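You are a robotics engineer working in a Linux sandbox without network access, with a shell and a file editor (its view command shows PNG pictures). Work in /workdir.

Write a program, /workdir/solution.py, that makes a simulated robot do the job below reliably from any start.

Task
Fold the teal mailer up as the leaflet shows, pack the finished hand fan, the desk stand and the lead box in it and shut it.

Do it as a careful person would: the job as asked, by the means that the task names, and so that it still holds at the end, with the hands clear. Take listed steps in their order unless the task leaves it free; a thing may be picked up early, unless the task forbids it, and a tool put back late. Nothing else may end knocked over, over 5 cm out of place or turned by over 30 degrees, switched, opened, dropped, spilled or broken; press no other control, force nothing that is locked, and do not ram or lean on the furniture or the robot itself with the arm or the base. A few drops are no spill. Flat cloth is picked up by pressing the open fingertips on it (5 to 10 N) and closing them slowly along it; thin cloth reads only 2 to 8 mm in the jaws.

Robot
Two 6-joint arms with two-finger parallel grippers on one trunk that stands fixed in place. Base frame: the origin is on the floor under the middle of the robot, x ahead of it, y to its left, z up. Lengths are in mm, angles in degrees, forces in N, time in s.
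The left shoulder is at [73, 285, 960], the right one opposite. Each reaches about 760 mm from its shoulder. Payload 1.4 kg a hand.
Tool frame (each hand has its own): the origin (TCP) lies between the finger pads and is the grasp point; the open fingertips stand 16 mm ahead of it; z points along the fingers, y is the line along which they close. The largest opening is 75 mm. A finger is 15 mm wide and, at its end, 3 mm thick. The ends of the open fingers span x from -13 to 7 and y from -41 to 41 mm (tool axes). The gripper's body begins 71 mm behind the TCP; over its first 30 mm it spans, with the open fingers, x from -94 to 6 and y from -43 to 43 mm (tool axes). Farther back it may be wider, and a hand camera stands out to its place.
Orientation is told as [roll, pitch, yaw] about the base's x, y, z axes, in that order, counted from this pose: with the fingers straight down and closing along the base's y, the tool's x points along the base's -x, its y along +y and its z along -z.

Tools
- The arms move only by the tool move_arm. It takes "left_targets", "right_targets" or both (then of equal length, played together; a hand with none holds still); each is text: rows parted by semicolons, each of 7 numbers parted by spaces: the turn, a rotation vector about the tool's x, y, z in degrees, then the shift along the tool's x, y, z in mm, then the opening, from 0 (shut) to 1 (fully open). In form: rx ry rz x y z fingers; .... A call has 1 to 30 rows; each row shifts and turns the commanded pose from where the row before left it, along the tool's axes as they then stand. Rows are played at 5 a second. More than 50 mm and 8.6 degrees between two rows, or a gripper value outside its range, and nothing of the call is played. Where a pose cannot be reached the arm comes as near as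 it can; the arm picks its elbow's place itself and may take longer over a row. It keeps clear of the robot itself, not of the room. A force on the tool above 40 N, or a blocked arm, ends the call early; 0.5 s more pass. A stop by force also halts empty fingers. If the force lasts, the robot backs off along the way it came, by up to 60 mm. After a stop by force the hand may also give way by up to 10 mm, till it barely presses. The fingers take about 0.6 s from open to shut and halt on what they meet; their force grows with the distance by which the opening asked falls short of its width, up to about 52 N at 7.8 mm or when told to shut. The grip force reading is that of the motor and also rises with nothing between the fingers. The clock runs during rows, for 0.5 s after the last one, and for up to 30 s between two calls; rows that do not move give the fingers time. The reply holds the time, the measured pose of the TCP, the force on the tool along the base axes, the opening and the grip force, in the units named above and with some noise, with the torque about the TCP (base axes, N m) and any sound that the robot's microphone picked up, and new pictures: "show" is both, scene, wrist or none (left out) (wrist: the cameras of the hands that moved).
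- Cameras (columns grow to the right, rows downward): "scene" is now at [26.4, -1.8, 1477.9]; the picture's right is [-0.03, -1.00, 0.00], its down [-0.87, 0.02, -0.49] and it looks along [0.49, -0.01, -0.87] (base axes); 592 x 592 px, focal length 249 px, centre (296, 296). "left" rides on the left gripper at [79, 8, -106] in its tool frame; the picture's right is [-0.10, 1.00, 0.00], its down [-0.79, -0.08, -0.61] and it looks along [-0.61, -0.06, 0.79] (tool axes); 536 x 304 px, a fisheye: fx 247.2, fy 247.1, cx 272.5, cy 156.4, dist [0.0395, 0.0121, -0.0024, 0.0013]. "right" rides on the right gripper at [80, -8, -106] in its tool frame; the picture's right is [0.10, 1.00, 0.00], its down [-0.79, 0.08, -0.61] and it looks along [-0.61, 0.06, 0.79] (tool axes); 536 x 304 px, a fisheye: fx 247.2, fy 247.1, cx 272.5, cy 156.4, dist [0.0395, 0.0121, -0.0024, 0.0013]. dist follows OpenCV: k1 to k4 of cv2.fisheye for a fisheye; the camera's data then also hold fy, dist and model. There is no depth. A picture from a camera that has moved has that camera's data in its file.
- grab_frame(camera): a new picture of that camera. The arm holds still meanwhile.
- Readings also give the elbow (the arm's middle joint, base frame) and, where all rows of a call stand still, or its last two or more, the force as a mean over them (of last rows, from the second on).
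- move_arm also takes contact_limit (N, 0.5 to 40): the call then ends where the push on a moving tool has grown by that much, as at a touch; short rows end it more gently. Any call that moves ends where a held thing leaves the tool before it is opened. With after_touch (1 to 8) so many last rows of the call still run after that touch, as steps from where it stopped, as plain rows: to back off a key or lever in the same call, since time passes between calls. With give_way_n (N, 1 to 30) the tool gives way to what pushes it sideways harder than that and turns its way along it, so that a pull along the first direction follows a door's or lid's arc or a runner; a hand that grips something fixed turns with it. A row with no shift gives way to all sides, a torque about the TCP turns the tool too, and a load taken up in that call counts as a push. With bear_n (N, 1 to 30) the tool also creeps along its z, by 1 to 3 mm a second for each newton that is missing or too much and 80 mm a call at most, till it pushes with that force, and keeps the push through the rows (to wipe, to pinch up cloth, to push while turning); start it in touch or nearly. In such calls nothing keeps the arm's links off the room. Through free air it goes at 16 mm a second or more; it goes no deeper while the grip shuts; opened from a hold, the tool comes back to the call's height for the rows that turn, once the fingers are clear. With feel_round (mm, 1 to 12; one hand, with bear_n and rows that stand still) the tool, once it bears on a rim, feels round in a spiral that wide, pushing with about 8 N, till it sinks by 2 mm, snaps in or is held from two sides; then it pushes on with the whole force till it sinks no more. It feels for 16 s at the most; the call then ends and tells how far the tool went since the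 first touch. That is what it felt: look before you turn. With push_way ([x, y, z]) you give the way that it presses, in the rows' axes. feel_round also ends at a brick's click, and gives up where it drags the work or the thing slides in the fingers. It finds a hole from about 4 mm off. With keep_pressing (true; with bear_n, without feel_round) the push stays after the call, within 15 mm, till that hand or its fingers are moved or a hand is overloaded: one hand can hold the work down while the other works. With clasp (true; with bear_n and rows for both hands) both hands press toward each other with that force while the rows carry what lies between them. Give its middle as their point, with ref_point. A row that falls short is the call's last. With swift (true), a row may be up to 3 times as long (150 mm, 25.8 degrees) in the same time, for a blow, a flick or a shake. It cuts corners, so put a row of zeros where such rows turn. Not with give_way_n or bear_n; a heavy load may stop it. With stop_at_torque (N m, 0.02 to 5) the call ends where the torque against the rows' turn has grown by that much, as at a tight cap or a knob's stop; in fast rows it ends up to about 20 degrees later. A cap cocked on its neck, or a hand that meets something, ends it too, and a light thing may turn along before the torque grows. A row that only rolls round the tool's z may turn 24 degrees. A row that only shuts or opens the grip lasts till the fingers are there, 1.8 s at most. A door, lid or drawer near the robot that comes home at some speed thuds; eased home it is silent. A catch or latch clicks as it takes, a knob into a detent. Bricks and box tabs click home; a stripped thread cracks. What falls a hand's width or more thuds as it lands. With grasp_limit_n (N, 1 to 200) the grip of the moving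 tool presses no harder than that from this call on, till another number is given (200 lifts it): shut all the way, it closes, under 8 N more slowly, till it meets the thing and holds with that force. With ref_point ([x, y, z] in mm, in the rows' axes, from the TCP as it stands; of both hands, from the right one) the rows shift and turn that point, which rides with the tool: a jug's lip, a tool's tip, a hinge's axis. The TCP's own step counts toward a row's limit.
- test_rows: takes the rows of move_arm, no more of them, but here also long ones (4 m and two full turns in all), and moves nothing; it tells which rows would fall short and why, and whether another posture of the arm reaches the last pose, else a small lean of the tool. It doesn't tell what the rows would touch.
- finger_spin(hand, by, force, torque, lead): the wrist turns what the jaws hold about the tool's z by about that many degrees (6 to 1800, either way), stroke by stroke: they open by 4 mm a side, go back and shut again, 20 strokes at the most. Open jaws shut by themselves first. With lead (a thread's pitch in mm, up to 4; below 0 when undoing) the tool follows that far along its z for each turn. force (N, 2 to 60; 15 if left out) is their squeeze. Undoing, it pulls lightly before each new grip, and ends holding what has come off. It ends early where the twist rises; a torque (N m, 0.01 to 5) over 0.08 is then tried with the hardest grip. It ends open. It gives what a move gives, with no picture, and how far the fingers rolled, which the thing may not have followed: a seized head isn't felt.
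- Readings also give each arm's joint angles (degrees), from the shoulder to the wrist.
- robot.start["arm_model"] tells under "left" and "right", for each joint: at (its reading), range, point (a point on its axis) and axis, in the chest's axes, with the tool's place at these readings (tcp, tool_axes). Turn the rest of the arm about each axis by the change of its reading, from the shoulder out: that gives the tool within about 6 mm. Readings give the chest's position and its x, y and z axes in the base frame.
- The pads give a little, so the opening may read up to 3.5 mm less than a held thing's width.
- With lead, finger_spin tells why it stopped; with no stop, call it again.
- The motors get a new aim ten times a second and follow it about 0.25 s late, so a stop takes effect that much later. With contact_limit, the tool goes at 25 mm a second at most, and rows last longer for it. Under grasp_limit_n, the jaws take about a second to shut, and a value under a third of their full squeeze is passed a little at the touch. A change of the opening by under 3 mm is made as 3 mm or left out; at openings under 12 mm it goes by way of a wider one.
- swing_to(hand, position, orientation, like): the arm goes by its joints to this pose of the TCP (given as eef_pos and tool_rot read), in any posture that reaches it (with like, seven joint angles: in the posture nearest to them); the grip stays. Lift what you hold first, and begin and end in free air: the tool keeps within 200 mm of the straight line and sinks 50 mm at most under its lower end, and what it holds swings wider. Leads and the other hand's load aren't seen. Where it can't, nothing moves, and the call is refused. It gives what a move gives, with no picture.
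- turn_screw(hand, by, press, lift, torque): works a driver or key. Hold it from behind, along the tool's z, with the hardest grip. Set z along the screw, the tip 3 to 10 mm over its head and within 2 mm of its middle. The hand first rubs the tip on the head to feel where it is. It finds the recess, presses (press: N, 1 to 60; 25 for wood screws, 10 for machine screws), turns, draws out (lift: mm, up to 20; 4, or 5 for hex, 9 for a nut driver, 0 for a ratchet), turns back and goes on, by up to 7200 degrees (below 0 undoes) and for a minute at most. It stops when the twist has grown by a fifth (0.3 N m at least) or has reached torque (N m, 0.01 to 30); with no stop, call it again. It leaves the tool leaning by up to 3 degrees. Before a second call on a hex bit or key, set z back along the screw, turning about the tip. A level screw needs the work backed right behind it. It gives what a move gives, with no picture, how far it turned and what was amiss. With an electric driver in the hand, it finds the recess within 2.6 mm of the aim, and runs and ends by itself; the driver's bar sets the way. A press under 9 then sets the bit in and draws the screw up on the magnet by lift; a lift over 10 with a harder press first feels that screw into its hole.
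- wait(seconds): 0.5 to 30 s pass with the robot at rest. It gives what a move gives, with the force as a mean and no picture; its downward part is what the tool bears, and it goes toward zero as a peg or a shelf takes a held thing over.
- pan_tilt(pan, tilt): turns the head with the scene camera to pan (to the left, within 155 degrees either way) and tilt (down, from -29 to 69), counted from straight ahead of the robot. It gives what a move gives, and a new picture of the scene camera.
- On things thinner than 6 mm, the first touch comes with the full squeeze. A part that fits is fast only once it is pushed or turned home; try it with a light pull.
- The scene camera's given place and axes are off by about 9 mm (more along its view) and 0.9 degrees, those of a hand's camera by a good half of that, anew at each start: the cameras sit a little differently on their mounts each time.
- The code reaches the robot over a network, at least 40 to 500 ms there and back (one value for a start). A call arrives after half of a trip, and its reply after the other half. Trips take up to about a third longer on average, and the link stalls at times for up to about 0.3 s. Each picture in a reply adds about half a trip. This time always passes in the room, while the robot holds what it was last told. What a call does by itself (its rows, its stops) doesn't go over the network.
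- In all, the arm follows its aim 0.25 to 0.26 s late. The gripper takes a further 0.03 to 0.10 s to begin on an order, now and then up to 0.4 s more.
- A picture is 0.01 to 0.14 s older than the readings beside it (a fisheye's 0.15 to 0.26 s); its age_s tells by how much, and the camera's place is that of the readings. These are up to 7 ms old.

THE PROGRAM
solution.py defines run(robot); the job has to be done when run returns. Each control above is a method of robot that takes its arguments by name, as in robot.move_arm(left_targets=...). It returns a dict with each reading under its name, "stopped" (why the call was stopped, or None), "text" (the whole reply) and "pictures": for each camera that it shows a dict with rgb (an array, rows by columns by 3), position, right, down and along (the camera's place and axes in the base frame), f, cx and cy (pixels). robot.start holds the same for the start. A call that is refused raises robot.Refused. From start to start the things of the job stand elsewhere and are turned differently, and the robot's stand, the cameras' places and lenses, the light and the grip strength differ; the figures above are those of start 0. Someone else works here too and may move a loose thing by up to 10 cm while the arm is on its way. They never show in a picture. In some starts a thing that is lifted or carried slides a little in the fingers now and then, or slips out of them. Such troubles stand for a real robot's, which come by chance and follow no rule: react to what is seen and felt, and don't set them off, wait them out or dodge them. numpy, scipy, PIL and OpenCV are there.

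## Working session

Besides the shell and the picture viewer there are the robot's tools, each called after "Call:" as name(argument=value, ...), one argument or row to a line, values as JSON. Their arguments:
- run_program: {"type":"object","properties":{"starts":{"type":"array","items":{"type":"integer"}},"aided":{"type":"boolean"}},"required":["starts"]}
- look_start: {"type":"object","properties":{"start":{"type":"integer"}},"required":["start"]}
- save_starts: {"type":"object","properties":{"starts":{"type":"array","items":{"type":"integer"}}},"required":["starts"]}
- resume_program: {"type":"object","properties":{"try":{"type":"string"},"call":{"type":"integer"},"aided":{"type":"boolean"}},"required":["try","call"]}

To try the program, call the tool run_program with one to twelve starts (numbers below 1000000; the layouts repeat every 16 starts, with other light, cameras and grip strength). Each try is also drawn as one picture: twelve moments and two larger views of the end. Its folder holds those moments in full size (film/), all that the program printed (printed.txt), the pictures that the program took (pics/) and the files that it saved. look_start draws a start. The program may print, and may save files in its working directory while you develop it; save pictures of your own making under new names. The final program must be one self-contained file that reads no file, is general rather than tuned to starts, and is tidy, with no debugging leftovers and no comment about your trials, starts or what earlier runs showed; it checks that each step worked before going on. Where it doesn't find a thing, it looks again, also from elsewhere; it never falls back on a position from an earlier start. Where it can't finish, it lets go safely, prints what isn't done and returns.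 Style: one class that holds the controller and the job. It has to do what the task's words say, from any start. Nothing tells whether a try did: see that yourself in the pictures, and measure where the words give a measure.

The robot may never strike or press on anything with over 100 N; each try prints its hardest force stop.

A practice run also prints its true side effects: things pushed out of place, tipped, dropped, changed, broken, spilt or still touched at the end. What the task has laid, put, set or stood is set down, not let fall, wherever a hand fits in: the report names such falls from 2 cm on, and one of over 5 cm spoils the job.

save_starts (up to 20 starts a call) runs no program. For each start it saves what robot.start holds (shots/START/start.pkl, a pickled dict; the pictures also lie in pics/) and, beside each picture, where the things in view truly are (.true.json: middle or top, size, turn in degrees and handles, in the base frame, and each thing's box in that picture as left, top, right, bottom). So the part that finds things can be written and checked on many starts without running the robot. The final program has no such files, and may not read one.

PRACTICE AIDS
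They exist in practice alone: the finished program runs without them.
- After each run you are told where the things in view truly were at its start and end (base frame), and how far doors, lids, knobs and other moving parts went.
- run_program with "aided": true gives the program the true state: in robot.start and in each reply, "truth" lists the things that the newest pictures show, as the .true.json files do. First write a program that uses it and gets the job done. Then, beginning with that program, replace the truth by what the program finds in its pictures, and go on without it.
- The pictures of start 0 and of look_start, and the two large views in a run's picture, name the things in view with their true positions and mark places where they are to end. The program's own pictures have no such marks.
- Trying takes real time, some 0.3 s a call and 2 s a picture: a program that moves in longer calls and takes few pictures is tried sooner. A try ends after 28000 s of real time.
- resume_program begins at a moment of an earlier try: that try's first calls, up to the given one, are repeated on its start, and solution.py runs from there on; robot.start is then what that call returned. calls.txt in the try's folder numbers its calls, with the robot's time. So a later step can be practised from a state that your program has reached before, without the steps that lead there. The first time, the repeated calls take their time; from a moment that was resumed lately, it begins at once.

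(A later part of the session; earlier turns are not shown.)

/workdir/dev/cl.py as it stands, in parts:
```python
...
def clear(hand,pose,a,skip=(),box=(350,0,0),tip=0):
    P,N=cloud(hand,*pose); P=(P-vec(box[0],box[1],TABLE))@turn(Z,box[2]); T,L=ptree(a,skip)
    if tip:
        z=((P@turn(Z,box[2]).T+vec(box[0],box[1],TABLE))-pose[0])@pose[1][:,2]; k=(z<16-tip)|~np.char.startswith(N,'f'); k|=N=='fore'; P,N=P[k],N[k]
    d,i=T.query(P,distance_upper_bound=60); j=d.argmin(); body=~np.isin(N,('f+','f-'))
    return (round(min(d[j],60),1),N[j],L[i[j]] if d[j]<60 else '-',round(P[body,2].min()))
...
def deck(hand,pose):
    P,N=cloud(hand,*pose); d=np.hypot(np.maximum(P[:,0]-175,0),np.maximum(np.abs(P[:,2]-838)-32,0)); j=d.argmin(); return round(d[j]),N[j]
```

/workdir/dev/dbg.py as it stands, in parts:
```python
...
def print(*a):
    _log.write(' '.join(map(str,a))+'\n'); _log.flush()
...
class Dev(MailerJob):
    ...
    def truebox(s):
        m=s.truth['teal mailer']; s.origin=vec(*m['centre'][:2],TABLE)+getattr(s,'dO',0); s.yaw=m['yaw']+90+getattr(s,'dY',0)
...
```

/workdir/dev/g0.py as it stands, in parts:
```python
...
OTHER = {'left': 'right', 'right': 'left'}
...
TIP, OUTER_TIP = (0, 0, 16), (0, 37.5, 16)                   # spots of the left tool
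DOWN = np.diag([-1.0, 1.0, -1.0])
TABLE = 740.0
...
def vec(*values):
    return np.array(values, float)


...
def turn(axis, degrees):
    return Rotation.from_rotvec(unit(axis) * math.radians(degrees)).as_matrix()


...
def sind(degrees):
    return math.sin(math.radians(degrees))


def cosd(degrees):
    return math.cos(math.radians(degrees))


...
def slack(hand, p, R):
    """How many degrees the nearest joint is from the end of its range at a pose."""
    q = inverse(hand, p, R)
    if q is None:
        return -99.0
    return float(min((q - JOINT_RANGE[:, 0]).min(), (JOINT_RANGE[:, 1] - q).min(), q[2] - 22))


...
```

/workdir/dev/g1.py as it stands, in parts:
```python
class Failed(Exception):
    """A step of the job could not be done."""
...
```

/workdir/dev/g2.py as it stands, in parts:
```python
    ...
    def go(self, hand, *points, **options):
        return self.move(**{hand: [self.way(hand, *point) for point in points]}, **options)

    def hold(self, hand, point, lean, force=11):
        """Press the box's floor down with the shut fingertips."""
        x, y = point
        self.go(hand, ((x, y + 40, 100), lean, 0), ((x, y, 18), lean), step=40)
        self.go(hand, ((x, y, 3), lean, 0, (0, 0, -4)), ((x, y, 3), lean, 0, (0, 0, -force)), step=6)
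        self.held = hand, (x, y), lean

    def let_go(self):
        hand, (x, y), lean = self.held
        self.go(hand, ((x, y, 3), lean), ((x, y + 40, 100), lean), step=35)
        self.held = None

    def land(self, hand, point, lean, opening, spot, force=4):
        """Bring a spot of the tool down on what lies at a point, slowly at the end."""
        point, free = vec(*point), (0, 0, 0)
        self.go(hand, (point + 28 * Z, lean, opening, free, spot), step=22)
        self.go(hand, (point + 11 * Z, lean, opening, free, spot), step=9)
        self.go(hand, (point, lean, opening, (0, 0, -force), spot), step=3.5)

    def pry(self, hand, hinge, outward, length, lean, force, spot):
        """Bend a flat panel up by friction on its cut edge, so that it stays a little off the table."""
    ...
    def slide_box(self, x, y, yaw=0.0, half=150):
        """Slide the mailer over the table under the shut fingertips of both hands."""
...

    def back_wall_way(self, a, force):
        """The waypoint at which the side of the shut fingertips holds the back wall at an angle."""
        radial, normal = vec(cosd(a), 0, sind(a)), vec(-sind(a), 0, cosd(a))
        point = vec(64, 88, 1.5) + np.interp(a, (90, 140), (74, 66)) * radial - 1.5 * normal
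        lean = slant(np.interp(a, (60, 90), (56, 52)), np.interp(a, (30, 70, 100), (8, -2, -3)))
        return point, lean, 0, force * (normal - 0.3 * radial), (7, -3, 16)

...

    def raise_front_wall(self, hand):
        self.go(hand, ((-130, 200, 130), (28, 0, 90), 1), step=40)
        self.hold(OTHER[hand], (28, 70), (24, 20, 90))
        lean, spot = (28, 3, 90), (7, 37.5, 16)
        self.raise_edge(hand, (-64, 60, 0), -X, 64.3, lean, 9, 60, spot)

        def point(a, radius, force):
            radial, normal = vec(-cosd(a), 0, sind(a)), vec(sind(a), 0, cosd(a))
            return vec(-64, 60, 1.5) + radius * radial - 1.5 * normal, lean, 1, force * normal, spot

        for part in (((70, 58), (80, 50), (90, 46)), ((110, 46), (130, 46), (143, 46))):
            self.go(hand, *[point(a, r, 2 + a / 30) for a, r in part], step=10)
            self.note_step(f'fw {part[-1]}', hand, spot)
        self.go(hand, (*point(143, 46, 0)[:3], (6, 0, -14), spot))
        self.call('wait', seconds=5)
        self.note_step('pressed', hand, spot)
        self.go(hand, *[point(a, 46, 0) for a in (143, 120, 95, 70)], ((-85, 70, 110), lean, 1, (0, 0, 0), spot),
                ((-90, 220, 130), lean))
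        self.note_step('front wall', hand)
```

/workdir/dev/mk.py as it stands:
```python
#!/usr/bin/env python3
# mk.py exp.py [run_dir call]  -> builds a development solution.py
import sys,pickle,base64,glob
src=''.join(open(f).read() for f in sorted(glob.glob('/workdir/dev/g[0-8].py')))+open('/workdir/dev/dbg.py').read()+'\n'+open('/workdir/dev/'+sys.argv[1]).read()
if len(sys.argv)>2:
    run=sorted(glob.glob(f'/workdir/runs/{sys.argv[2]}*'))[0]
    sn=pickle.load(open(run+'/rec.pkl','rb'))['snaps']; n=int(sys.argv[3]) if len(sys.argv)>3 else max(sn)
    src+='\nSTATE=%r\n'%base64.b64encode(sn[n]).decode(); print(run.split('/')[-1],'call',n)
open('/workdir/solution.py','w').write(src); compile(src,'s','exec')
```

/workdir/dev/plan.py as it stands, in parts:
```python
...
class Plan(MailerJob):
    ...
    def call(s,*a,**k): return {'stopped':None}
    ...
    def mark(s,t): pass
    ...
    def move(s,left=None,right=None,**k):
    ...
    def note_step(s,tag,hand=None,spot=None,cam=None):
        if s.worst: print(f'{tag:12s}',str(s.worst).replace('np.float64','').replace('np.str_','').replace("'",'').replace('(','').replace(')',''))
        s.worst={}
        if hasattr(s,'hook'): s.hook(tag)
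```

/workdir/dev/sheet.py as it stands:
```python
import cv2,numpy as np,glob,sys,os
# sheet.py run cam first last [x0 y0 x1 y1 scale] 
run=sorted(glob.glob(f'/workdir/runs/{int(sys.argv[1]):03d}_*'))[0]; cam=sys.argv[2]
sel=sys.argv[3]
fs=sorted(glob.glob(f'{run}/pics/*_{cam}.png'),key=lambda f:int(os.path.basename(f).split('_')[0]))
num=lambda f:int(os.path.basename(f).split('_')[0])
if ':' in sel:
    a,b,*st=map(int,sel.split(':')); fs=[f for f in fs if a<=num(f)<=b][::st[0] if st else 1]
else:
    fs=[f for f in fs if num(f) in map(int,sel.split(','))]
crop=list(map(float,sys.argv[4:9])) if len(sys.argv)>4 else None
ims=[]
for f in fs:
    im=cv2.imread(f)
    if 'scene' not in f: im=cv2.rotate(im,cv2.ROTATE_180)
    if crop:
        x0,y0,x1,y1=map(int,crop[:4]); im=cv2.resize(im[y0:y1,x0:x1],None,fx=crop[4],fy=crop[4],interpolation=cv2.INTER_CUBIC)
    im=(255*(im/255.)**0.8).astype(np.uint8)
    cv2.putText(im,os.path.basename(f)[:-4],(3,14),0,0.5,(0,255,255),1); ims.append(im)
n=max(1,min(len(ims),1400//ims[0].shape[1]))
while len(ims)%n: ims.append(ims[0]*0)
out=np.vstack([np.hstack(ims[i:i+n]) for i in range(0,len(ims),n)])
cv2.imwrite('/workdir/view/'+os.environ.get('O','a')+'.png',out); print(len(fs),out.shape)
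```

```bash
cd /workdir && cat runs/027*/log.txt
```

```text
near 21
[43 70s] pried: l [203.4 150.5  28.6] e=[ 1.4 -0.9  2.2] r=0.5 F=[-0.   7.1 -1.3] o=75.0 | box 391 -57 742 1 0 lwing=22
[46 74s] left: l [202.9 163.3  17.7] e=[ 0.9 -5.2  3.5] r=1.4 F=[ 4.1 -1.3 -0.4] o=74.6 | box 391 -57 742 1 0 lwing=6
[51 82s] scoop: l [201.5 155.1   9.5] e=[-2.5  4.1 -4.5] r=2.0 F=[-0.4  3.9 -1.4] o=30.2 | box 391 -57 742 1 0 lwing=10
[53 84s] pinch: l [210.7 126.   42.3] e=[ 6.4 11.2 19.8] r=1.2 F=[-4.9  6.6  8.5] o=2.1 | box 396 -54 742 0 0 lwing=56
[58 93s] bw 21: l [188.2 110.6  74.3] e=[ 0.4 -4.2  3.6] r=1.3 F=[ 2.7 -0.2 -0.4] o=2.0 | box 396 -73 741 0 0 bw=9 lwing=56 l=10
[60 95s] bw 41: l [154.9 111.3 108.3] e=[-0.5 -3.6 -1.6] r=1.5 F=[ 2.9 -1.4 -2.8] o=2.0 | box 396 -73 741 0 0 bw=28 lwing=57 l=12
[62 97s] bw 62: l [110.1 112.1 131.9] e=[-1.2 -2.8 -3.4] r=1.8 F=[1.1 0.3 0.6] o=2.0 | box 396 -73 741 0 0 bw=50 lwing=57 l=11
[65 104s] back: l [178.7 110.8  94.4] e=[ 1.3 -4.   7.6] r=1.3 F=[-2.9  1.3  1.1] o=2.0 | box 399 -73 741 -1 0 bw=22 lwing=57 l=7
[68 110s] let go: l [ 58.8 230.2 130.9] e=[-1.2  0.2  0.9] r=0.5 F=[-3.6 -0.6 -0.6] o=38.0 | box 399 -73 742 -1 0 bw=22 lwing=32
== MARK bw1 call 68 t 109.8
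[72 118s] under: l [135.3  91.1  18.2] e=[-0.6  3.1 -1. ] r=0.3 F=[-5.6  2.5  1. ] o=0.0 | box 402 -74 741 -2 0 bw=22 lwing=37
[74 120s] bw 45: l [123.3  94.7  40.2] e=[  5.9   6.7 -12.5] r=2.5 F=[ 1.5  0.9 -2.4] o=0.0 | box 401 -73 743 -1 1 bw=36 lwing=40
[76 122s] bw 75: l [ 96.9 104.8  56.7] e=[ 12.3  16.8 -15.9] r=3.8 F=[ 8.1  3.2 -3.5] o=0.0 | box 393 -68 747 3 3 bw=44 lwing=47 l=-5 rfe=2 row=3
[78 124s] bw 105: l [ 67.6 116.5  49.7] e=[ 20.6  28.5 -21.4] r=6.6 F=[7.4 8.7 0.6] o=0.0 | box 381 -67 742 8 0 bw=50 lwing=58 l=-4
[80 126s] bw 132: l [ 61.4 116.6  48.7] e=[41.3 28.6 -3.8] r=9.1 F=[7.9 8.9 4.1] o=0.0 | box 379 -68 741 9 0 bw=52 lwing=55
[82 128s] bw 143: l [ 63.2 114.8  44. ] e=[51.  26.8  1.6] r=10.7 F=[9.2 9.4 5.6] o=0.0 | box 379 -68 741 9 0 bw=49 lwing=56
[85 134s] pressed: l [ 51.9 117.5  27.9] e=[ 39.7  29.5 -14.6] r=11.4 F=[7.2 9.9 6. ] o=0.0 | box 369 -74 741 14 0 bw=36 lwing=66 l=2
[88 141s] back wall: l [ 58.1 269.1 101.1] e=[-1.9 -0.9  1.1] r=1.0 F=[ 3.5  1.1 -0.7] o=0.0 | box 381 -78 742 8 0 bw=23 lwing=37
== MARK bw2 call 88 t 140.6
== MARK end call 88 t 140.6
```

```bash
cd /workdir && ls runs/027_start0/pics | grep png | tr '\n' ' '; python3 dev/sheet.py 27 scene 0:999 200 180 420 380 2
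```

```text
045_scene.png 056_scene.png 059_scene.png 065_scene.png 067_scene.png 073_scene.png 075_scene.png 077_scene.png 081_scene.png 084_scene.png 089_scene.png 091_scene.png 093_scene.png 095_scene.png 097_scene.png 099_scene.png 102_scene.png 105_scene.png 18 (2400, 1320, 3)
```

View /workdir/view/a.png

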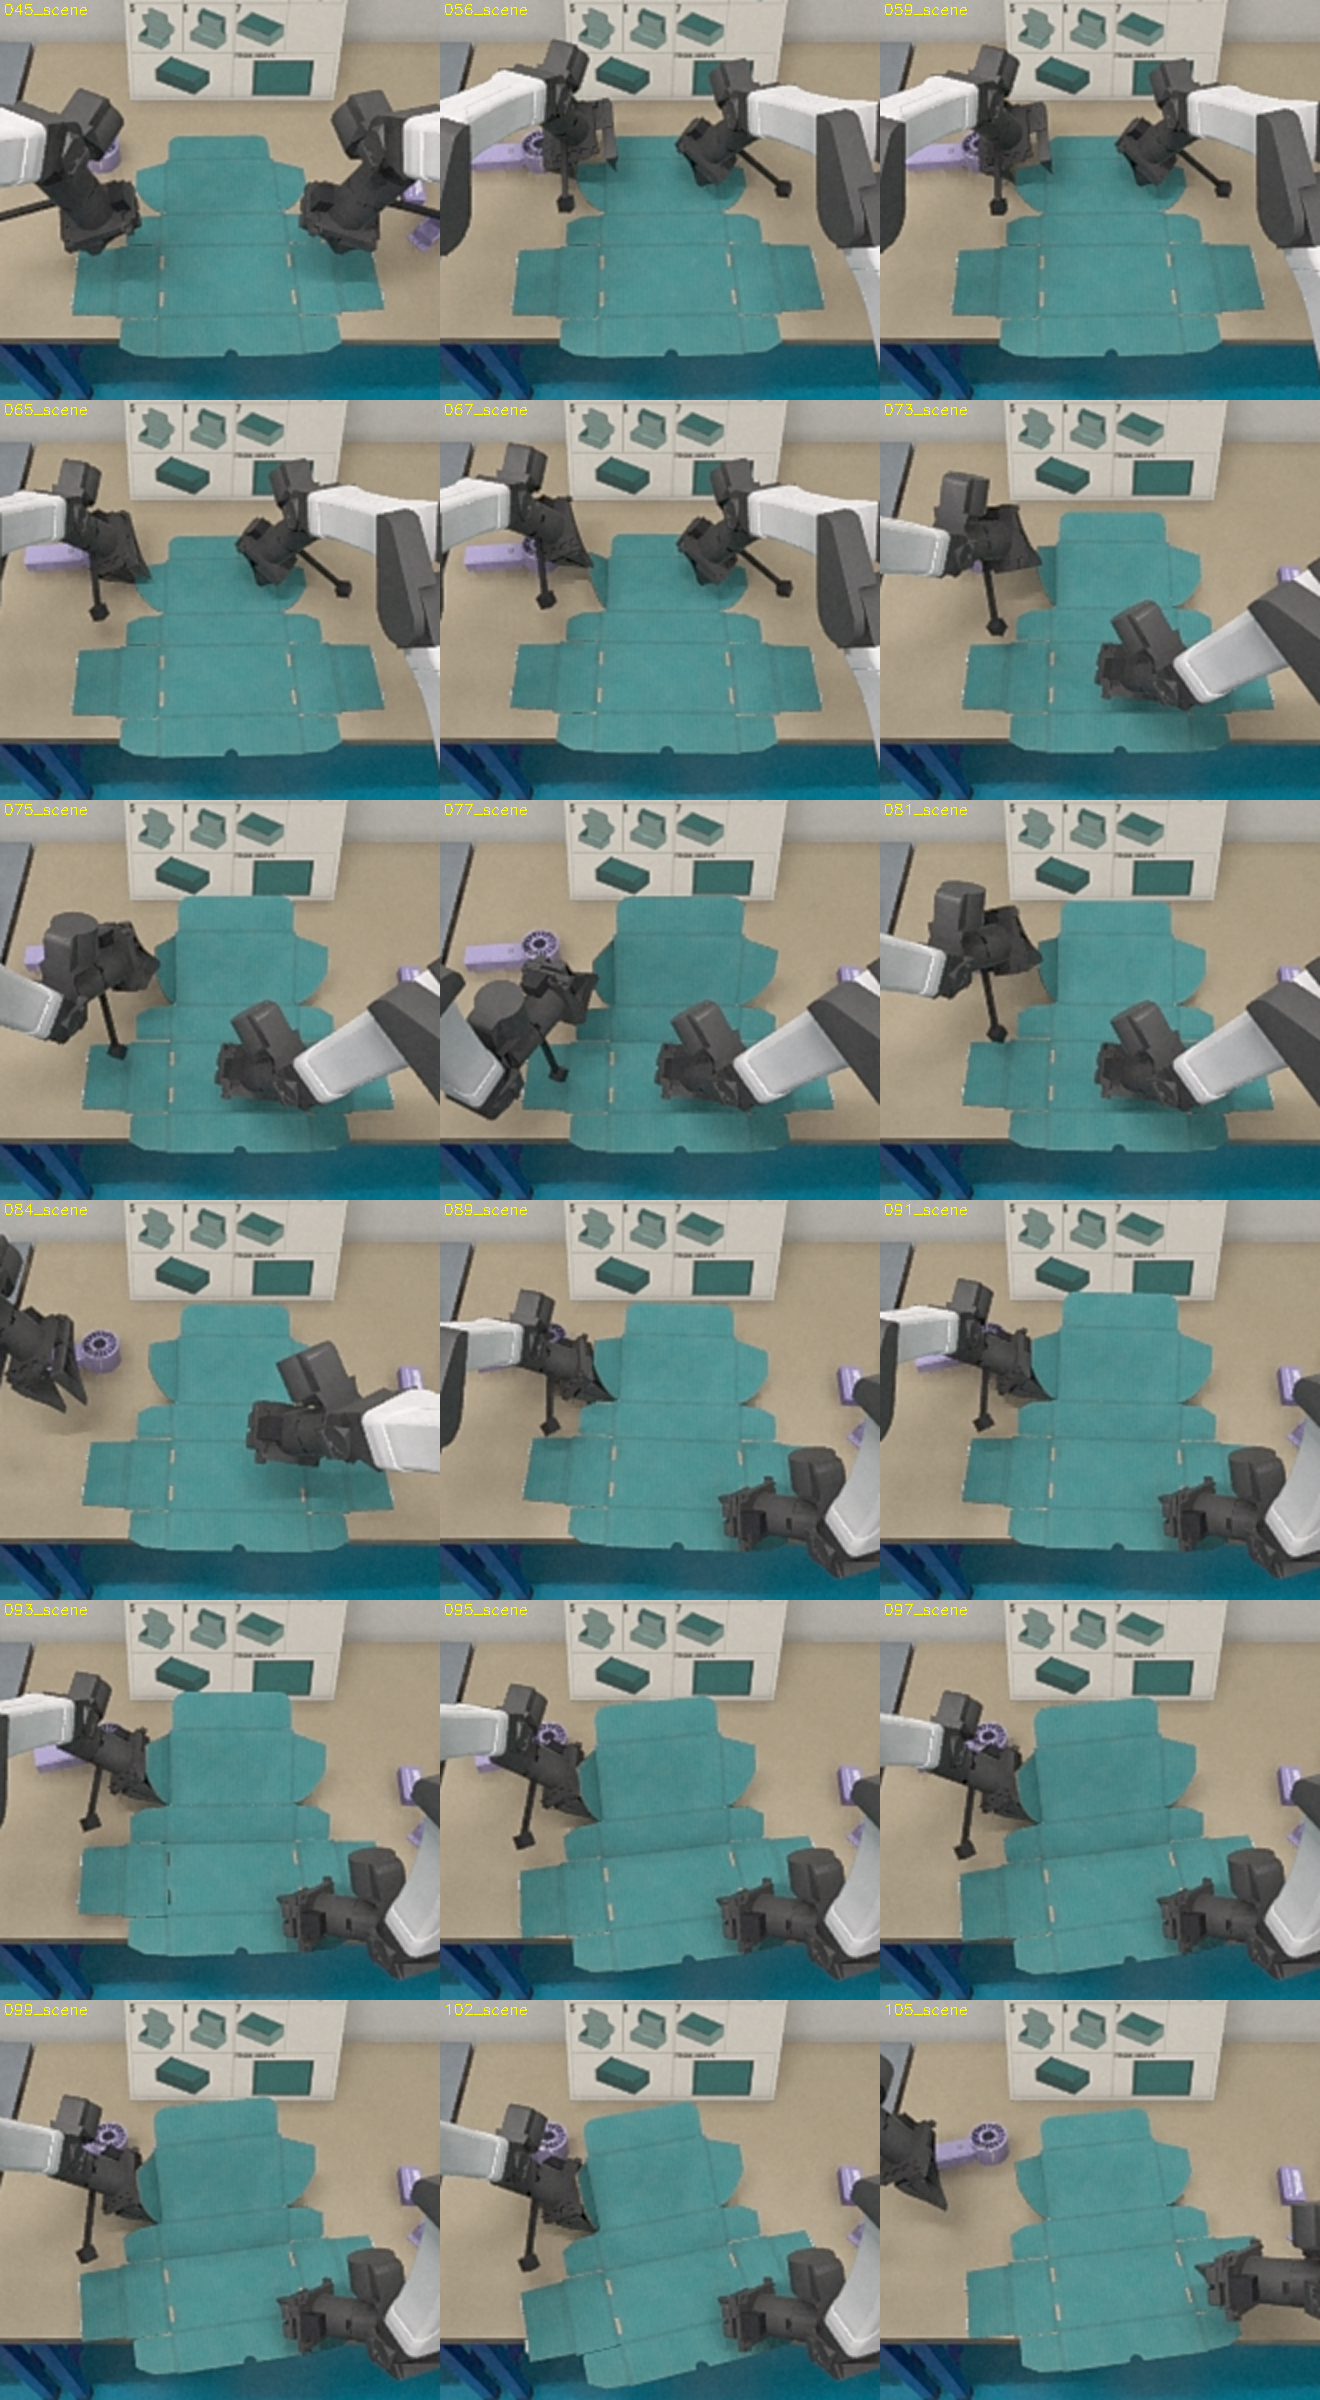

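```bash
cd /workdir && cat dev/sim.py
```

```text
import sys,glob,json,pickle
exec(''.join(open(f).read() for f in sorted(glob.glob('/workdir/dev/g[0-8].py'))))
from scipy.spatial import ConvexHull,cKDTree
np.set_printoptions(precision=1,suppress=True,linewidth=200)
def boxv(x,y,z): return np.array([[a,b,c] for a in x for b in y for c in z],float)
def cyl(a,b,r,n=12):
    a=vec(*a);b=vec(*b);d=unit(b-a);u=unit(np.cross(d,[.3,.5,.8]));v=np.cross(d,u)
    return np.array([e+r*(u*np.cos(t)+v*np.sin(t)) for e in(a,b) for t in np.arange(n)*2*np.pi/n])
def frames(hand,q):
    s=SIDE[hand]
    pts=np.array([[60,0,960],[80,0,960],[80,0,1224],[325,0,1284],[399,0,1284],[399,0,1284]],float)+300*s*Y
    axes=np.array([-s*Z,Y,Y,Y,s*Z,-s*X]);T=from_rotvec(axes*(q-vec(0,0,90,0,90,0))[:,None]);R=np.eye(3);p=np.zeros(3);out=[]
    for i in range(6):
        p,R=R@(pts[i]-T[i]@pts[i])+p,R@T[i]; out.append((p+R@(300*s*Y),R))
    return out
def handparts(hand,g):
    o=37.5*g; P={}
    for sg,n in ((1,'f+'),(-1,'f-')):
        a=np.array([[7,0,16],[-7,0,16],[7,3,16],[-7,3,16],[8,0,-18],[8,12,-18],[-35,0,-22],[-35,11,-22],[10,0,-52],[10,24,-52],[-50,0,-52],[-50,24,-52]],float)
        b=np.array([[-35,0,-22],[-35,11,-22],[-58,0,-38],[-58,22,-38],[-95,0,-50],[-95,34,-50],[-95,0,-66],[-95,34,-66],[10,0,-52],[10,24,-52],[10,0,-62],[10,24,-62]],float)
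        for v,m in ((a,n),(b,n+'root')): P[m]=(v+[0,o,0])*[1,sg,1]
    P['plate']=boxv((-94,6),(-43,43),(-85,-62)); P['block']=boxv((-94,-70),(-15,15),(-106,-85))
    P['motor']=cyl((-44,0,-85),(-44,0,-195),29)
    y=8*SIDE[hand]; P['rod']=boxv((-20,85),(y-5,y+5),(-125,-115))
    P['cam']=(boxv((-14,14),(-14,14),(-22,2))@turn(Y,-37.5).T)+[79,y,-106]
    return P
def parts(hand,p,R,g):
    P={k:v@R.T+p for k,v in handparts(hand,g).items()}
    q=inverse(hand,p,R)
    if q is None: return P
    F=frames(hand,q); tr=lambda v,i:v@F[i][1].T+F[i][0]
    P['m5']=tr(cyl((399,0,1284+33),(399,0,1284+88),30),3)
    P['l4']=tr(np.vstack([cyl((325,-33,1284),(325,33,1284),32),boxv((360,375),(-25,25),(1284,1284+70))]),3)
    P['fore']=tr(np.vstack([boxv((130,),(-33,33),(1248,1320)),boxv((300,),(-27,27),(1258,1312))]),2)
    P['elbow']=tr(np.vstack([cyl((80,-45,1224),(80,45,1224),42),boxv((100,140),(-40,40),(1250,1325))]),2)
    P['upper']=tr(boxv((50,110),(-33,33),(990,1200)),1)
    return P
def surface(v,d=5):
    H=ConvexHull(v);out=[]
    for t in v[H.simplices]:
        n=int(max(np.linalg.norm(t-np.roll(t,1,0),axis=1))/d)+1
        i,j=np.meshgrid(np.arange(n+1),np.arange(n+1));m=i+j<=n
        out.append(t[0]+np.outer(i[m]/n,t[1]-t[0])+np.outer(j[m]/n,t[2]-t[0]))
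    P=np.vstack(out); return P[np.unique(np.round(P/(d*.7)).astype(int),axis=0,return_index=True)[1]]
def gjk(A,B):
    "distance between convex vertex sets (0 when they overlap)"
    from scipy.optimize import nnls
    D=(A[:,None]-B[None]).reshape(-1,3); w,_=nnls(np.vstack([D.T,np.full(len(D),1e4)]),np.r_[0,0,0,1e4]); return np.linalg.norm(w@D)
def gap(P,Q,skip=()):
    best=(1e9,'','')
    c=[(np.linalg.norm(a.mean(0)-b.mean(0))-np.linalg.norm(a-a.mean(0),axis=1).max()-np.linalg.norm(b-b.mean(0),axis=1).max(),k,l) for k,a in P.items() for l,b in Q.items() if k not in skip and l not in skip and (k,l) not in skip]
    for lb,k,l in sorted(c):
        if lb>best[0]: break
        best=min(best,(round(float(gjk(P[k],Q[l])),1),k,l))
    return best
WING=[(133,101.7),(137.5,116),(147,131),(165,147.5),(185,158),(228,158),(249,101.7)]
def panels(a):
    "a: dict of hinge angles (fw bw lid tf, l/r + fe be ow wt iw lw) -> convex slabs in the box frame"
    out={}
    def hinge(T,pt,ax,name):
        R=turn(ax,a.get(name,0)); pt=vec(*pt,1.5); return (T[0]+T[1]@(pt-R@pt),T[1]@R)
    def put(n,T,poly): out[n]=np.array([[x,y,z] for z in(0,3) for x,y in poly],float)@T[1].T+T[0]
    I=(np.zeros(3),np.eye(3)); rc=lambda x0,x1,w:[(x0,-w),(x1,-w),(x1,w),(x0,w)]
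    put('base',I,rc(-64,64,113.3)); fw=hinge(I,(-64,0),Y,'fw');put('fw',fw,rc(-128.3,-64,109.8))
    bw=hinge(I,(64,0),-Y,'bw');put('bw',bw,rc(64,129,109.8)); lid=hinge(bw,(129,0),-Y,'lid');put('lid',lid,rc(129,253.7,101.7))
    put('tf',hinge(lid,(253.7,0),-Y,'tf'),[(253.7,-98),(297,-98),(308,-93),(312,-83),(312,83),(308,93),(297,98),(253.7,98)])
    for s,n in((1,'l'),(-1,'r')):
        m=lambda P,sx=1:[(x*sx,y*s) for x,y in P]; ear=[(67,109.8),(125.8,109.8),(125.8,144),(112,170),(70,170),(67,167)]
        put(n+'fe',hinge(fw,(0,s*109.8),s*X,n+'fe'),m(ear,-1)); put(n+'be',hinge(bw,(0,s*109.8),s*X,n+'be'),m(ear))
        ow=hinge(I,(0,s*113.3),s*X,n+'ow');put(n+'ow',ow,m([(-65.5,113.3),(65.5,113.3),(65.5,178.3),(-65.5,178.3)]))
        wt=hinge(ow,(0,s*178.3),s*X,n+'wt');put(n+'wt',wt,m([(-61.5,178.3),(61.5,178.3),(61.5,185),(-61.5,185)]))
        put(n+'iw',hinge(wt,(0,s*185),s*X,n+'iw'),m([(-61.5,185),(61.5,185),(59,249),(-59,249)]))
        put(n+'lw',hinge(lid,(0,s*101.7),s*X,n+'lw'),m(WING))
    return out
def draw(groups,eye,target,size=440,scale=0.9):
    d=unit(vec(*target)-vec(*eye)); r=unit(np.cross(d,Z if abs(d[2])<.99 else X)); dn=np.cross(d,r); A=np.column_stack([r,dn,d])
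    im=np.full((size,size,3),235,np.uint8); zb=np.full((size,size),1e9); yy,xx=np.mgrid[:size,:size]
    for P,col in groups:
        for k,v in P.items():
            c=(v-vec(*target))@A*scale+[size/2,size/2,0]; H=ConvexHull(c); m=np.zeros((size,size),np.uint8)
            o=ConvexHull(c[:,:2]).vertices; cv2.fillPoly(m,[np.round(c[o,:2]).astype(np.int32)],1); idx=np.nonzero(m)
            E=H.equations[H.equations[:,2]<-1e-3]
            if not len(idx[0]) or not len(E): continue
            zz=-(E[:,0,None]*idx[1]+E[:,1,None]*idx[0]+E[:,3,None])/E[:,2,None]; f=zz.argmax(0); z=np.minimum(zz.max(0),c[:,2].max()); ok=z<zb[idx]
            sh=0.6+0.4*(E[:,:3]@unit([-.4,-.7,-.6])); zb[idx[0][ok],idx[1][ok]]=z[ok]; im[idx[0][ok],idx[1][ok]]=np.clip(sh[f[ok],None]*np.array(col),0,255)
    return im
O=vec(360,0,TABLE)
def tp(pt,R,g,spot=(0,0,16)): return (O+vec(*pt)-R@vec(*spot),R,g)
def scene(a,L=None,Rr=None):
    g=[({k:v+O for k,v in panels(a).items()},(170,180,60))]
    if L: g.append((parts('left',*L),(90,90,200)))
    if Rr: g.append((parts('right',*Rr),(200,120,90)))
    return g
def sheet(scenes,views=((-1,-.35,.6),),fn='a',size=340,scale=0.7,tgt=(20,0,70)):
    ims=[]
    for g in scenes:
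        for v in views: ims.append(draw(g,O+vec(*tgt)+vec(*v)*1000,O+vec(*tgt),size,scale))
    n=min(len(ims),1380//size)
    while len(ims)%n: ims.append(ims[0]*0)
    cv2.imwrite(f'/workdir/view/{fn}.png',np.vstack([np.hstack(ims[i:i+n]) for i in range(0,len(ims),n)]))
def loadpic(path):
    d=json.load(open(path+'.json')); d={k:(np.array(v) if isinstance(v,list) else v) for k,v in d.items()}
    d['rgb']=cv2.imread(path+'.png')[...,::-1].copy(); return d
def rpose(r,h): return vec(*r[h+'_eef_pos']),Rotation.from_euler('xyz',r[h+'_tool_rot'],degrees=True).as_matrix()@DOWN,r[h+'_opening']/75
```

```bash
cd /workdir && cat > dev/t.py <<'E'
exec(open('/workdir/dev/cl.py').read())
def pose(w,e,phi,flip,box,X0=103,Y0=146):
    R=turn(Z,-phi)@turn(X,-90)@DOWN@turn(Z,180*flip); p=vec(X0,Y0,1.5)
    T=turn(X,e); h=vec(0,109.8,1.5); p=h+T@(p-h); R=T@R
    T=turn(Y,-w); h=vec(64,0,1.5); p=h+T@(p-h); R=T@R
    return vec(box[0],box[1],TABLE)+p-4*R[:,2],R,0
for bx in (315,390):
  box=(bx,0,0)
  for flip in (0,):
    for w,e in ((0,58),(20,50),(45,35),(70,15),(90,0),(90,-10),(110,-10),(125,-10),(143,-10)):
        out=[]
        for phi in (-10,0,10,20,30,40):
            P=pose(w,e,phi,flip,box); c=clear('left',P,dict(bw=w,lbe=e),('lbe',),box)
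            out.append(f"{slack('left',*P[:2]):4.0f} {c[0]:3.0f}{c[1][:3]:>4}{c[2]:>4} d{min(99,deck('left',P)[0]):2d}")
        print(bx,flip,f'{w:3d} {e:3d}','|'.join(out))
E
python3 dev/t.py
```

```text
315 0   0  58   60  22  f+  bw d99|  57  23  f+  bw d99|  39  23  f+  bw d99|  20  22  f+  bw d99|  -4  11 f+r llw d99| -99   1 f+r llw d99
315 0  20  50   40  22  f+  bw d90|  51  23  f+  bw d99|  51  22  f+  bw d99|  51  21  f+  bw d99|  33   4 f+r llw d99|  15   0 f+r llw d99
315 0  45  35   10   1 cam liw d59|  32   3 cam liw d99|  37  22  f+  bw d99|  40  12 f+r llw d99|  43   0 f+r llw d99|  47   1 f+r llw d99
315 0  70  15  -46   4 rod liw d69|   6  12 cam liw d82|  16  10 cam liw d99|  24   5 f+r llw d99|  32   0 f+r llw d99|  41   0 f+r llw d99
315 0  90   0  -72  14 rod liw d99| -62  18 rod liw d99|   8  18 f-r llw d99|  18   4 f-r llw d99|  28   1 f-r llw d99|  39   0 f+r llw d99
315 0  90 -10  -58  16 pla liw d99| -62  24  f+  bw d99| -19  19 f-r llw d99|   5   4 f-r llw d99|  18   1 f-r llw d99|  26   0 f-r llw d99
315 0 110 -10  -39   8 pla liw d99| -58  21 pla liw d99| -20  19 f-r llw d99|   7   4 f-r llw d99|  20   0 f-r llw d99|  28   0 f-r llw d99
315 0 125 -10  -24   1 pla liw d99| -55  12 pla liw d99| -20  19 f-r llw d99|   7   4 f-r llw d91|  21   0 f-r llw d84|  21   0 f-r llw d79
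315 0 143 -10  -16   0 pla liw d95| -51   1 pla liw d83| -20   6 pla liw d72|   7   5 f-r llw d51|  13   1 f-r llw d24|   9   0 f-r llw d16
390 0   0  58   59  22  f+  bw d99|  42  23  f+  bw d99|  18  23  f+  bw d99| -99  22  f+  bw d99| -99  11 f+r llw d99| -99   1 f+r llw d99
390 0  20  50   53  22  f+  bw d99|  51  23  f+  bw d99|  50  22  f+  bw d99|  36  21  f+  bw d99|  10   4 f+r llw d99| -99   0 f+r llw d99
390 0  45  35   26   1 cam liw d99|  35   3 cam liw d99|  36  22  f+  bw d99|  39  12 f+r llw d99|  43   0 f+r llw d99|  32   1 f+r llw d99
390 0  70  15  -28   4 rod liw d99|  12  12 cam liw d99|  16  10 cam liw d99|  23   5 f+r llw d99|  32   0 f+r llw d99|  40   0 f+r llw d99
390 0  90   0  -91  14 rod liw d99| -62  18 rod liw d99|   8  18 f-r llw d99|  18   4 f-r llw d99|  28   1 f-r llw d99|  39   0 f+r llw d99
390 0  90 -10  -88  16 pla liw d99| -62  24  f+  bw d99| -19  19 f-r llw d99|   5   4 f-r llw d99|  17   1 f-r llw d99|  24   0 f-r llw d99
390 0 110 -10  -61   8 pla liw d99| -59  21 pla liw d99| -19  19 f-r llw d99|   5   4 f-r llw d99|  18   0 f-r llw d99|  25   0 f-r llw d99
390 0 125 -10  -44   1 pla liw d99| -56  12 pla liw d99| -19  19 f-r llw d99|   6   4 f-r llw d99|  18   0 f-r llw d99|  25   0 f-r llw d99
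390 0 143 -10  -23   0 pla liw d99| -53   1 pla liw d99| -20   6 pla liw d99|   6   5 f-r llw d99|  17   1 f-r llw d89|  24   0 f-r llw d67
```

```bash
cd /workdir
cat > dev/t.py <<'E'
exec(open('/workdir/dev/cl.py').read())
def pose(w,e,phi,box,X0=101,Y0=150):
    R=turn(Z,-phi)@turn(X,-90)@DOWN; p=vec(X0,Y0,1.5)
    T=turn(X,e); h=vec(0,109.8,1.5); p=h+T@(p-h); R=T@R
    T=turn(Y,-w); h=vec(64,0,1.5); p=h+T@(p-h); R=T@R
    A=turn(Z,box[2]); R=A@R
    return vec(box[0],box[1],TABLE)+A@p-4*R[:,2],R,0
W=(0,20,45,70,85,95,110,125,143); E=(58,58,48,30,12,0,-3,-3,-3)
for box in [(x,y,w) for x in(315,345,375) for y,w in((40,0),(0,0),(-50,0),(0,10))]:
    print(box,'|'.join(f"{phi}: "+' '.join(f"{slack('left',*pose(w,e,phi,box)[:2]):3.0f}" for w,e in zip(W[::2],E[::2])) for phi in (16,20,24)))
box=(330,0,0)
for phi in (16,20,24):
  print(phi,[(w,*[str(v) for v in clear('left',pose(w,e,phi,box),dict(bw=w,lbe=e),('lbe','llw'),box)[:3]],str(clear('left',pose(w,e,phi,box),dict(bw=w,lbe=e),('lbe',),box)[0]),deck('left',pose(w,e,phi,box))[0]) for w,e in zip(W,E)])
E
python3 dev/t.py
```

```text
(315, 40, 0) 16:  25  41  15 -12 -23|20:  18  45  19  -1  -6|24:  10  50  23   7   5
(315, 0, 0) 16:  28  41  18  14  14|20:  20  45  22  18  12|24:  12  50  26  23   5
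(315, -50, 0) 16:  30  43  25  18  -6|20:  22  48  28  23  -8|24:  13  52  31  28  -9
(315, 0, 10) 16:  42  29  19  18 -28|20:  36  33  20  19 -31|24:  28  38  22  18 -33
(345, 40, 0) 16:  18  49  15  -9 -17|20:   8  51  19   1  -2|24:  -3  52  24   8   7
(345, 0, 0) 16:  20  49  18  14  14|20:  10  53  22  18  19|24:  -2  54  26  23  15
(345, -50, 0) 16:  21  51  24  18   4|20:  11  55  27  22   3|24: -99  57  30  27   2
(345, 0, 10) 16:  36  36  25  18 -15|20:  29  41  27  23 -17|24:  21  45  29  25 -19
(375, 40, 0) 16:   5  49  16  -7 -13|20: -99  50  20   2   0|24: -99  52  24   9   9
(375, 0, 0) 16:   7  52  18  14  14|20: -99  53  22  18  19|24: -99  53  26  23  23
(375, -50, 0) 16:  -4  56  23  17  13|20: -99  56  26  22  11|24: -99  56  30  26  11
(375, 0, 10) 16:  29  44  25  18  -5|20:  21  48  28  23  -7|24:  12  53  31  28  -8
16 [(0, '25.6', 'f+', 'bw', '25.6', 190), (20, '25.5', 'f+', 'bw', '25.5', 138), (45, '25.6', 'f+', 'bw', '25.6', 101), (70, '5.6', 'cam', 'liw', '5.6', 108), (85, '21.8', 'cam', 'liw', '14.8', 132), (95, '25.1', 'f-', 'low', '14.1', 164), (110, '23.4', 'f-', 'low', '14.1', 132), (125, '17.6', 'plate', 'liw', '14.1', 101), (143, '0.9', 'plate', 'liw', '0.9', 44)]
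20 [(0, '25.3', 'f+', 'bw', '25.3', 200), (20, '25.3', 'f+', 'bw', '25.3', 147), (45, '25.4', 'f+', 'bw', '24.5', 106), (70, '14.6', 'cam', 'liw', '13.8', 125), (85, '21.7', 'cam', 'liw', '9.0', 143), (95, '24.5', 'f-', 'low', '8.2', 164), (110, '22.9', 'f-', 'low', '8.2', 130), (125, '19.3', 'f-', 'low', '8.2', 93), (143, '1.7', 'plate', 'liw', '1.7', 31)]
24 [(0, '25.1', 'f+', 'bw', '24.8', 211), (20, '25.1', 'f+', 'bw', '24.9', 156), (45, '25.3', 'f+', 'bw', '17.6', 112), (70, '23.5', 'cam', 'liw', '8.0', 127), (85, '23.5', 'cam', 'liw', '3.2', 153), (95, '23.9', 'f-', 'low', '2.7', 164), (110, '22.3', 'f-', 'low', '2.7', 129), (125, '18.9', 'f-', 'low', '2.7', 85), (143, '3.9', 'plate', 'liw', '2.7', 20)]
```

```bash
cd /workdir && python3 - <<'E'
s=open('dev/g2.py').read()
a=s.index("    def back_wall_way("); b=s.index("    def raise_front_wall(")
s=s[:a]+'''    def scoop(self, hand, hinge, outward, length, lean, opening, angle, spot):
        """Get a fingertip under a panel that has been pried up, and raise it to an angle."""
        hinge, outward = vec(*hinge), vec(*outward)

        def way(a, push, beyond=-3.0):
            return hinge + (length + beyond) * (outward * cosd(a) + Z * sind(a)), lean, opening, push, spot

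        self.land(hand, way(0, 0, 8)[0], lean, opening, spot)
        self.go(hand, way(0, -2.5 * outward - 3 * Z), step=3.5)
        self.go(hand, *[way(a, -2.5 * cosd(a) * outward) for a in range(5, angle + 1, 5)], step=5)
        self.note_step('scooped', hand, spot)

    def relax(self, hand):
        """Take the hand's present pose as its goal, so that it no longer pulls."""
        self.move(**{hand: [(*self.pose(hand), None, np.zeros(3))]})

    def raise_back_wall(self, hand):
        """Take the back wall by one of its ears and bend it well past upright."""
        pads = (0, 0, 4)

        def way(wall, ear, opening=0.0, back=0.0, push=(0, 0, 0)):
            R = turn(Z, -20) @ turn(X, -90) @ DOWN
            point = vec(0, 109.8, 0) + turn(X, ear) @ (vec(37, 40, 0) - back * R[:, 2])
            return vec(64, 0, 1.5) + turn(Y, -wall) @ point, turn(Y, -wall) @ turn(X, ear) @ R, opening, push, pads

        def bent(wall):
            ear = np.interp(wall, (20, 45, 70, 85, 95, 110), (58, 48, 30, 12, 0, -5))
            return way(wall, ear, push=(0, 0, -min(wall / 15, 4)))

        self.hold(OTHER[hand], (45, 45), (22, 15, 80))
        self.go(hand, ((96, 185, 90), (17, 0, 0), 1, (0, 0, 0), OUTER_TIP), step=40)
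        self.pry(hand, (92, 109.8, 0), Y, 60.2, (17, 0, 0), 7, OUTER_TIP)
        self.scoop(hand, (92, 109.8, 0), Y, 60.2, (32, 0, 0), 0.4, 50, (0, 15, 16))
        self.go(hand, way(0, 58, 0.4, 20), way(0, 58, 0.4), way(0, 58, 0.4), step=6)
        self.note_step('in', hand)
        self.go(hand, way(0, 58), way(0, 58))
        self.note_step('pinch', hand)
        if self.reading[hand + '_opening'] < 1:
            raise Failed('no ear')
        self.let_go()
        for part in np.split(np.arange(5, 141, 5), 7):
            self.go(hand, *map(bent, part), step=10)
            self.note_step(f'bw {part[-1]:.0f}', hand)
        self.call('wait', seconds=5)
        self.note_step('held', hand)
        self.go(hand, *[way(wall, -2) for wall in (130, 115, 100, 88)], step=15)
        self.note_step('back', hand)
        self.go(hand, way(86, 0, 0.3), way(86, 0, 0.3), way(86, 0, 0.3, 70), ((60, 260, 130), (35, 0, 0)))
        self.note_step('let go', hand)

'''+s[b:]
open('dev/g2.py','w').write(s)
E
cat > dev/e12.py <<'E'
def exp(s):
    s.slide_box(325,8,0); s.note_step('slid','left'); s.truebox(); s.mark('slid')
    s.raise_back_wall('left'); s.truebox(); s.mark('bw1')
E
cat > dev/t.py <<'E'
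exec(open('/workdir/dev/plan.py').read())
p=Plan((335,0,0)); p.reading={'left_opening':2}; p.skip=('base','lbe'); p.raise_back_wall('left')
E
python3 dev/t.py;python3 dev/mk.py e12.py 017 34
```

```text
pried        {arms: 79, f-, f-root, slack: 19, l, -73, 398, 192, deck: 96, f+, r, box: 15.7, f-, bw, r, 45, -45, 3, low: 33, l}
left         {arms: 82, f-, f-root, slack: 47, l, 92, 130, 31, deck: 149, cam, l, box: 23.0, f+, low, l, 92, 144, 25, low: 48, l}
scooped      {arms: 117, f-, f-root, slack: 50, l, 92, 165, 35, deck: 149, cam, l, box: 19.2, f+, low, l, 92, 154, 7, low: 26, l}
in           {arms: 119, f-, f-root, slack: 9, l, 103, 134, 41, deck: 205, cam, l, box: 28.8, f-, bw, l, 96, 125, 25, low: 25, l}
pinch        {arms: 120, -, f+, slack: 14, l, 96, 125, 25, deck: 205, cam, l, box: 25.1, f+, bw, l, 96, 125, 25, low: 33, l}
bw 20        {arms: 120, -, f+, slack: 24, l, 94, 125, 28, deck: 137, plate, r, box: 15.7, f-, bw, r, 45, -45, 3, low: 45, l}
bw 40        {arms: 120, -, f+, slack: 54, l, 75, 128, 39, deck: 116, cam, l, box: 32.5, f+, low, l, 75, 128, 39, low: 69, l}
bw 60        {arms: 120, -, f+, slack: 39, l, 65, 132, 38, deck: 110, cam, l, box: 29.1, cam, liw, l, 65, 132, 38, low: 32, l}
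bw 80        {arms: 120, -, f+, slack: 26, l, 60, 137, 35, deck: 123, cam, l, box: 10.0, cam, liw, l, 61, 136, 36, low: -11, l}
bw 100       {arms: 120, -, f+, slack: 18, l, 61, 138, 34, deck: 148, l4, l, box: 21.5, cam, liw, l, 60, 137, 34, low: -18, l}
bw 120       {arms: 120, -, f+, slack: 17, l, 55, 138, 33, deck: 116, plate, l, box: 21.2, f-, low, l, 49, 138, 31, low: -15, l}
bw 140       {arms: 120, -, f+, slack: 17, l, 47, 138, 29, deck: 55, l4, l, box: 7.4, plate, liw, l, 40, 138, 24, low: -8, l}
back         {arms: 120, -, f+, slack: 18, l, 51, 138, 31, deck: 72, l4, l, box: 14.6, plate, liw, l, 43, 138, 27, low: -19, l}
let go       {arms: 120, -, f+, slack: 2, l, 67, 204, 58, deck: 123, cam, l, box: 25.6, f-, low, l, 66, 138, 34, low: -20, l}
017_start0 call 34
```

```bash
cd /workdir && cat > dev/t.py <<'E'
exec(open('/workdir/dev/cl.py').read())
def pose(w,e,phi,box,X0=196,Y0=138):
    R=turn(Z,-phi)@turn(X,-90)@DOWN; p=vec(X0,Y0,1.5)
    T=turn(X,e); h=vec(0,101.7,1.5); p=h+T@(p-h); R=T@R
    T=turn(Y,-w); h=vec(64,0,1.5); p=h+T@(p-h); R=T@R
    A=turn(Z,box[2]); R=A@R
    return vec(box[0],box[1],TABLE)+A@p-4*R[:,2],R,0
print('phase 1')
for box in [(315,0,0),(345,0,0),(390,0,0)]:
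  for phi in (-20,-10,0,5):
    print(box,phi,' '.join(f"{slack('left',*pose(w,e,phi,box)[:2]):3.0f}" for w,e in ((0,58),(30,58),(50,50),(60,45),(70,40),(80,35),(90,30))))
print('phase 2')
W=(30,45,70,90,110,125,143); E=(25,20,10,0,-3,-3,-3)
for box in [(x,y,w) for x in(315,345,390) for y,w in((40,0),(0,0),(-50,0))]:
    print(box,'|'.join(f"{phi}: "+' '.join(f"{slack('left',*pose(w,e,phi,box)[:2]):3.0f}" for w,e in zip(W,E)) for phi in (20,30,40)))
for box in (315,0,0),(345,0,0),(390,0,0):
 for phi in (20,30):
  print(box,phi,[(w,*[str(v) for v in clear('left',pose(w,e,phi,box),dict(bw=w,llw=e),('llw',),box)],deck('left',pose(w,e,phi,box))[0]) for w,e in zip(W[::2],E[::2])])
E
python3 dev/t.py
```

```text
phase 1
(315, 0, 0) -20  63  42  11 -13 -38 -60 -77
(315, 0, 0) -10  58  52  29  14 -10 -35 -58
(315, 0, 0) 0  37  63  38  27  19  -1 -25
(315, 0, 0) 5  22  62  43  32  22  15  -6
(345, 0, 0) -20  63  49  16  -7 -30 -51 -69
(345, 0, 0) -10  45  60  36  19  -4 -27 -48
(345, 0, 0) 0  15  63  45  35  25   4 -18
(345, 0, 0) 5 -99  62  51  39  29  20   0
(390, 0, 0) -20  44  62  23   1 -20 -40 -57
(390, 0, 0) -10  15  64  45  25   4 -17 -37
(390, 0, 0) 0 -99  62  56  46  31  12  -8
(390, 0, 0) 5 -99  57  55  50  40  26   8
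phase 2
(315, 40, 0) 20:  18  26  20  16   4  -0  -7|30: -11  16  29  27  21  12  -9|40: -99   1  30  34  30   9 -22
(315, 0, 0) 20:  28  26  21  18  19  11 -10|30:  -1  24  30  29  29   9 -25|40: -99   6  37  39  29   8 -24
(315, -50, 0) 20:  29  27  24  21  25   9 -28|30:   8  32  31  31  28   9 -22|40: -99  12  39  42  30  11  -7
(345, 40, 0) 20:   7  26  20  17   6   3  -1|30: -99   8  29  27  21  19  -2|40: -99 -99  26  33  30  15  -7
(345, 0, 0) 20:  18  26  21  18  19  18   2|30: -99  16  30  29  31  15  -3|40: -99 -99  33  39  36  15  -5
(345, -50, 0) 20:  26  27  23  21  24  16 -12|30: -99  25  31  31  35  16  -7|40: -99 -99  39  41  37  17   1
(390, 40, 0) 20: -99  13  20  18   8   6   4|30: -99 -99  25  27  21  21   8|40: -99 -99  17  32  29  25   3
(390, 0, 0) 20: -99  26  21  18  19  20  12|30: -99 -99  30  28  30  26   7|40: -99 -99  23  39  39  25   5
(390, -50, 0) 20: -99  27  23  20  23  27   5|30: -99 -99  31  30  35  26   8|40: -99 -99  30  40  47  27   9
(315, 0, 0) 20 [(30, '22.1', 'f+', 'lid', '81', 230), (70, '22.4', 'f+', 'lid', '76', 195), (110, '22.6', 'f+', 'lid', '75', 109), (143, '22.6', 'f+', 'lid', '50', 0)]
(315, 0, 0) 30 [(30, '21.9', 'f+', 'lid', '85', 250), (70, '22.2', 'f+', 'lid', '101', 203), (110, '22.4', 'f+', 'lid', '99', 109), (143, '22.4', 'f+', 'lid', '66', 0)]
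(345, 0, 0) 20 [(30, '22.1', 'f+', 'lid', '81', 260), (70, '22.4', 'f+', 'lid', '76', 225), (110, '22.6', 'f+', 'lid', '75', 137), (143, '22.6', 'f+', 'lid', '50', 11)]
(345, 0, 0) 30 [(30, '21.9', 'f+', 'lid', '85', 280), (70, '22.2', 'f+', 'lid', '101', 233), (110, '22.4', 'f+', 'lid', '99', 137), (143, '22.4', 'f+', 'lid', '66', 4)]
(390, 0, 0) 20 [(30, '22.1', 'f+', 'lid', '81', 305), (70, '22.4', 'f+', 'lid', '76', 270), (110, '22.6', 'f+', 'lid', '75', 179), (143, '22.6', 'f+', 'lid', '50', 43)]
(390, 0, 0) 30 [(30, '21.9', 'f+', 'lid', '85', 325), (70, '22.2', 'f+', 'lid', '101', 278), (110, '22.4', 'f+', 'lid', '99', 179), (143, '22.4', 'f+', 'lid', '66', 42)]
```

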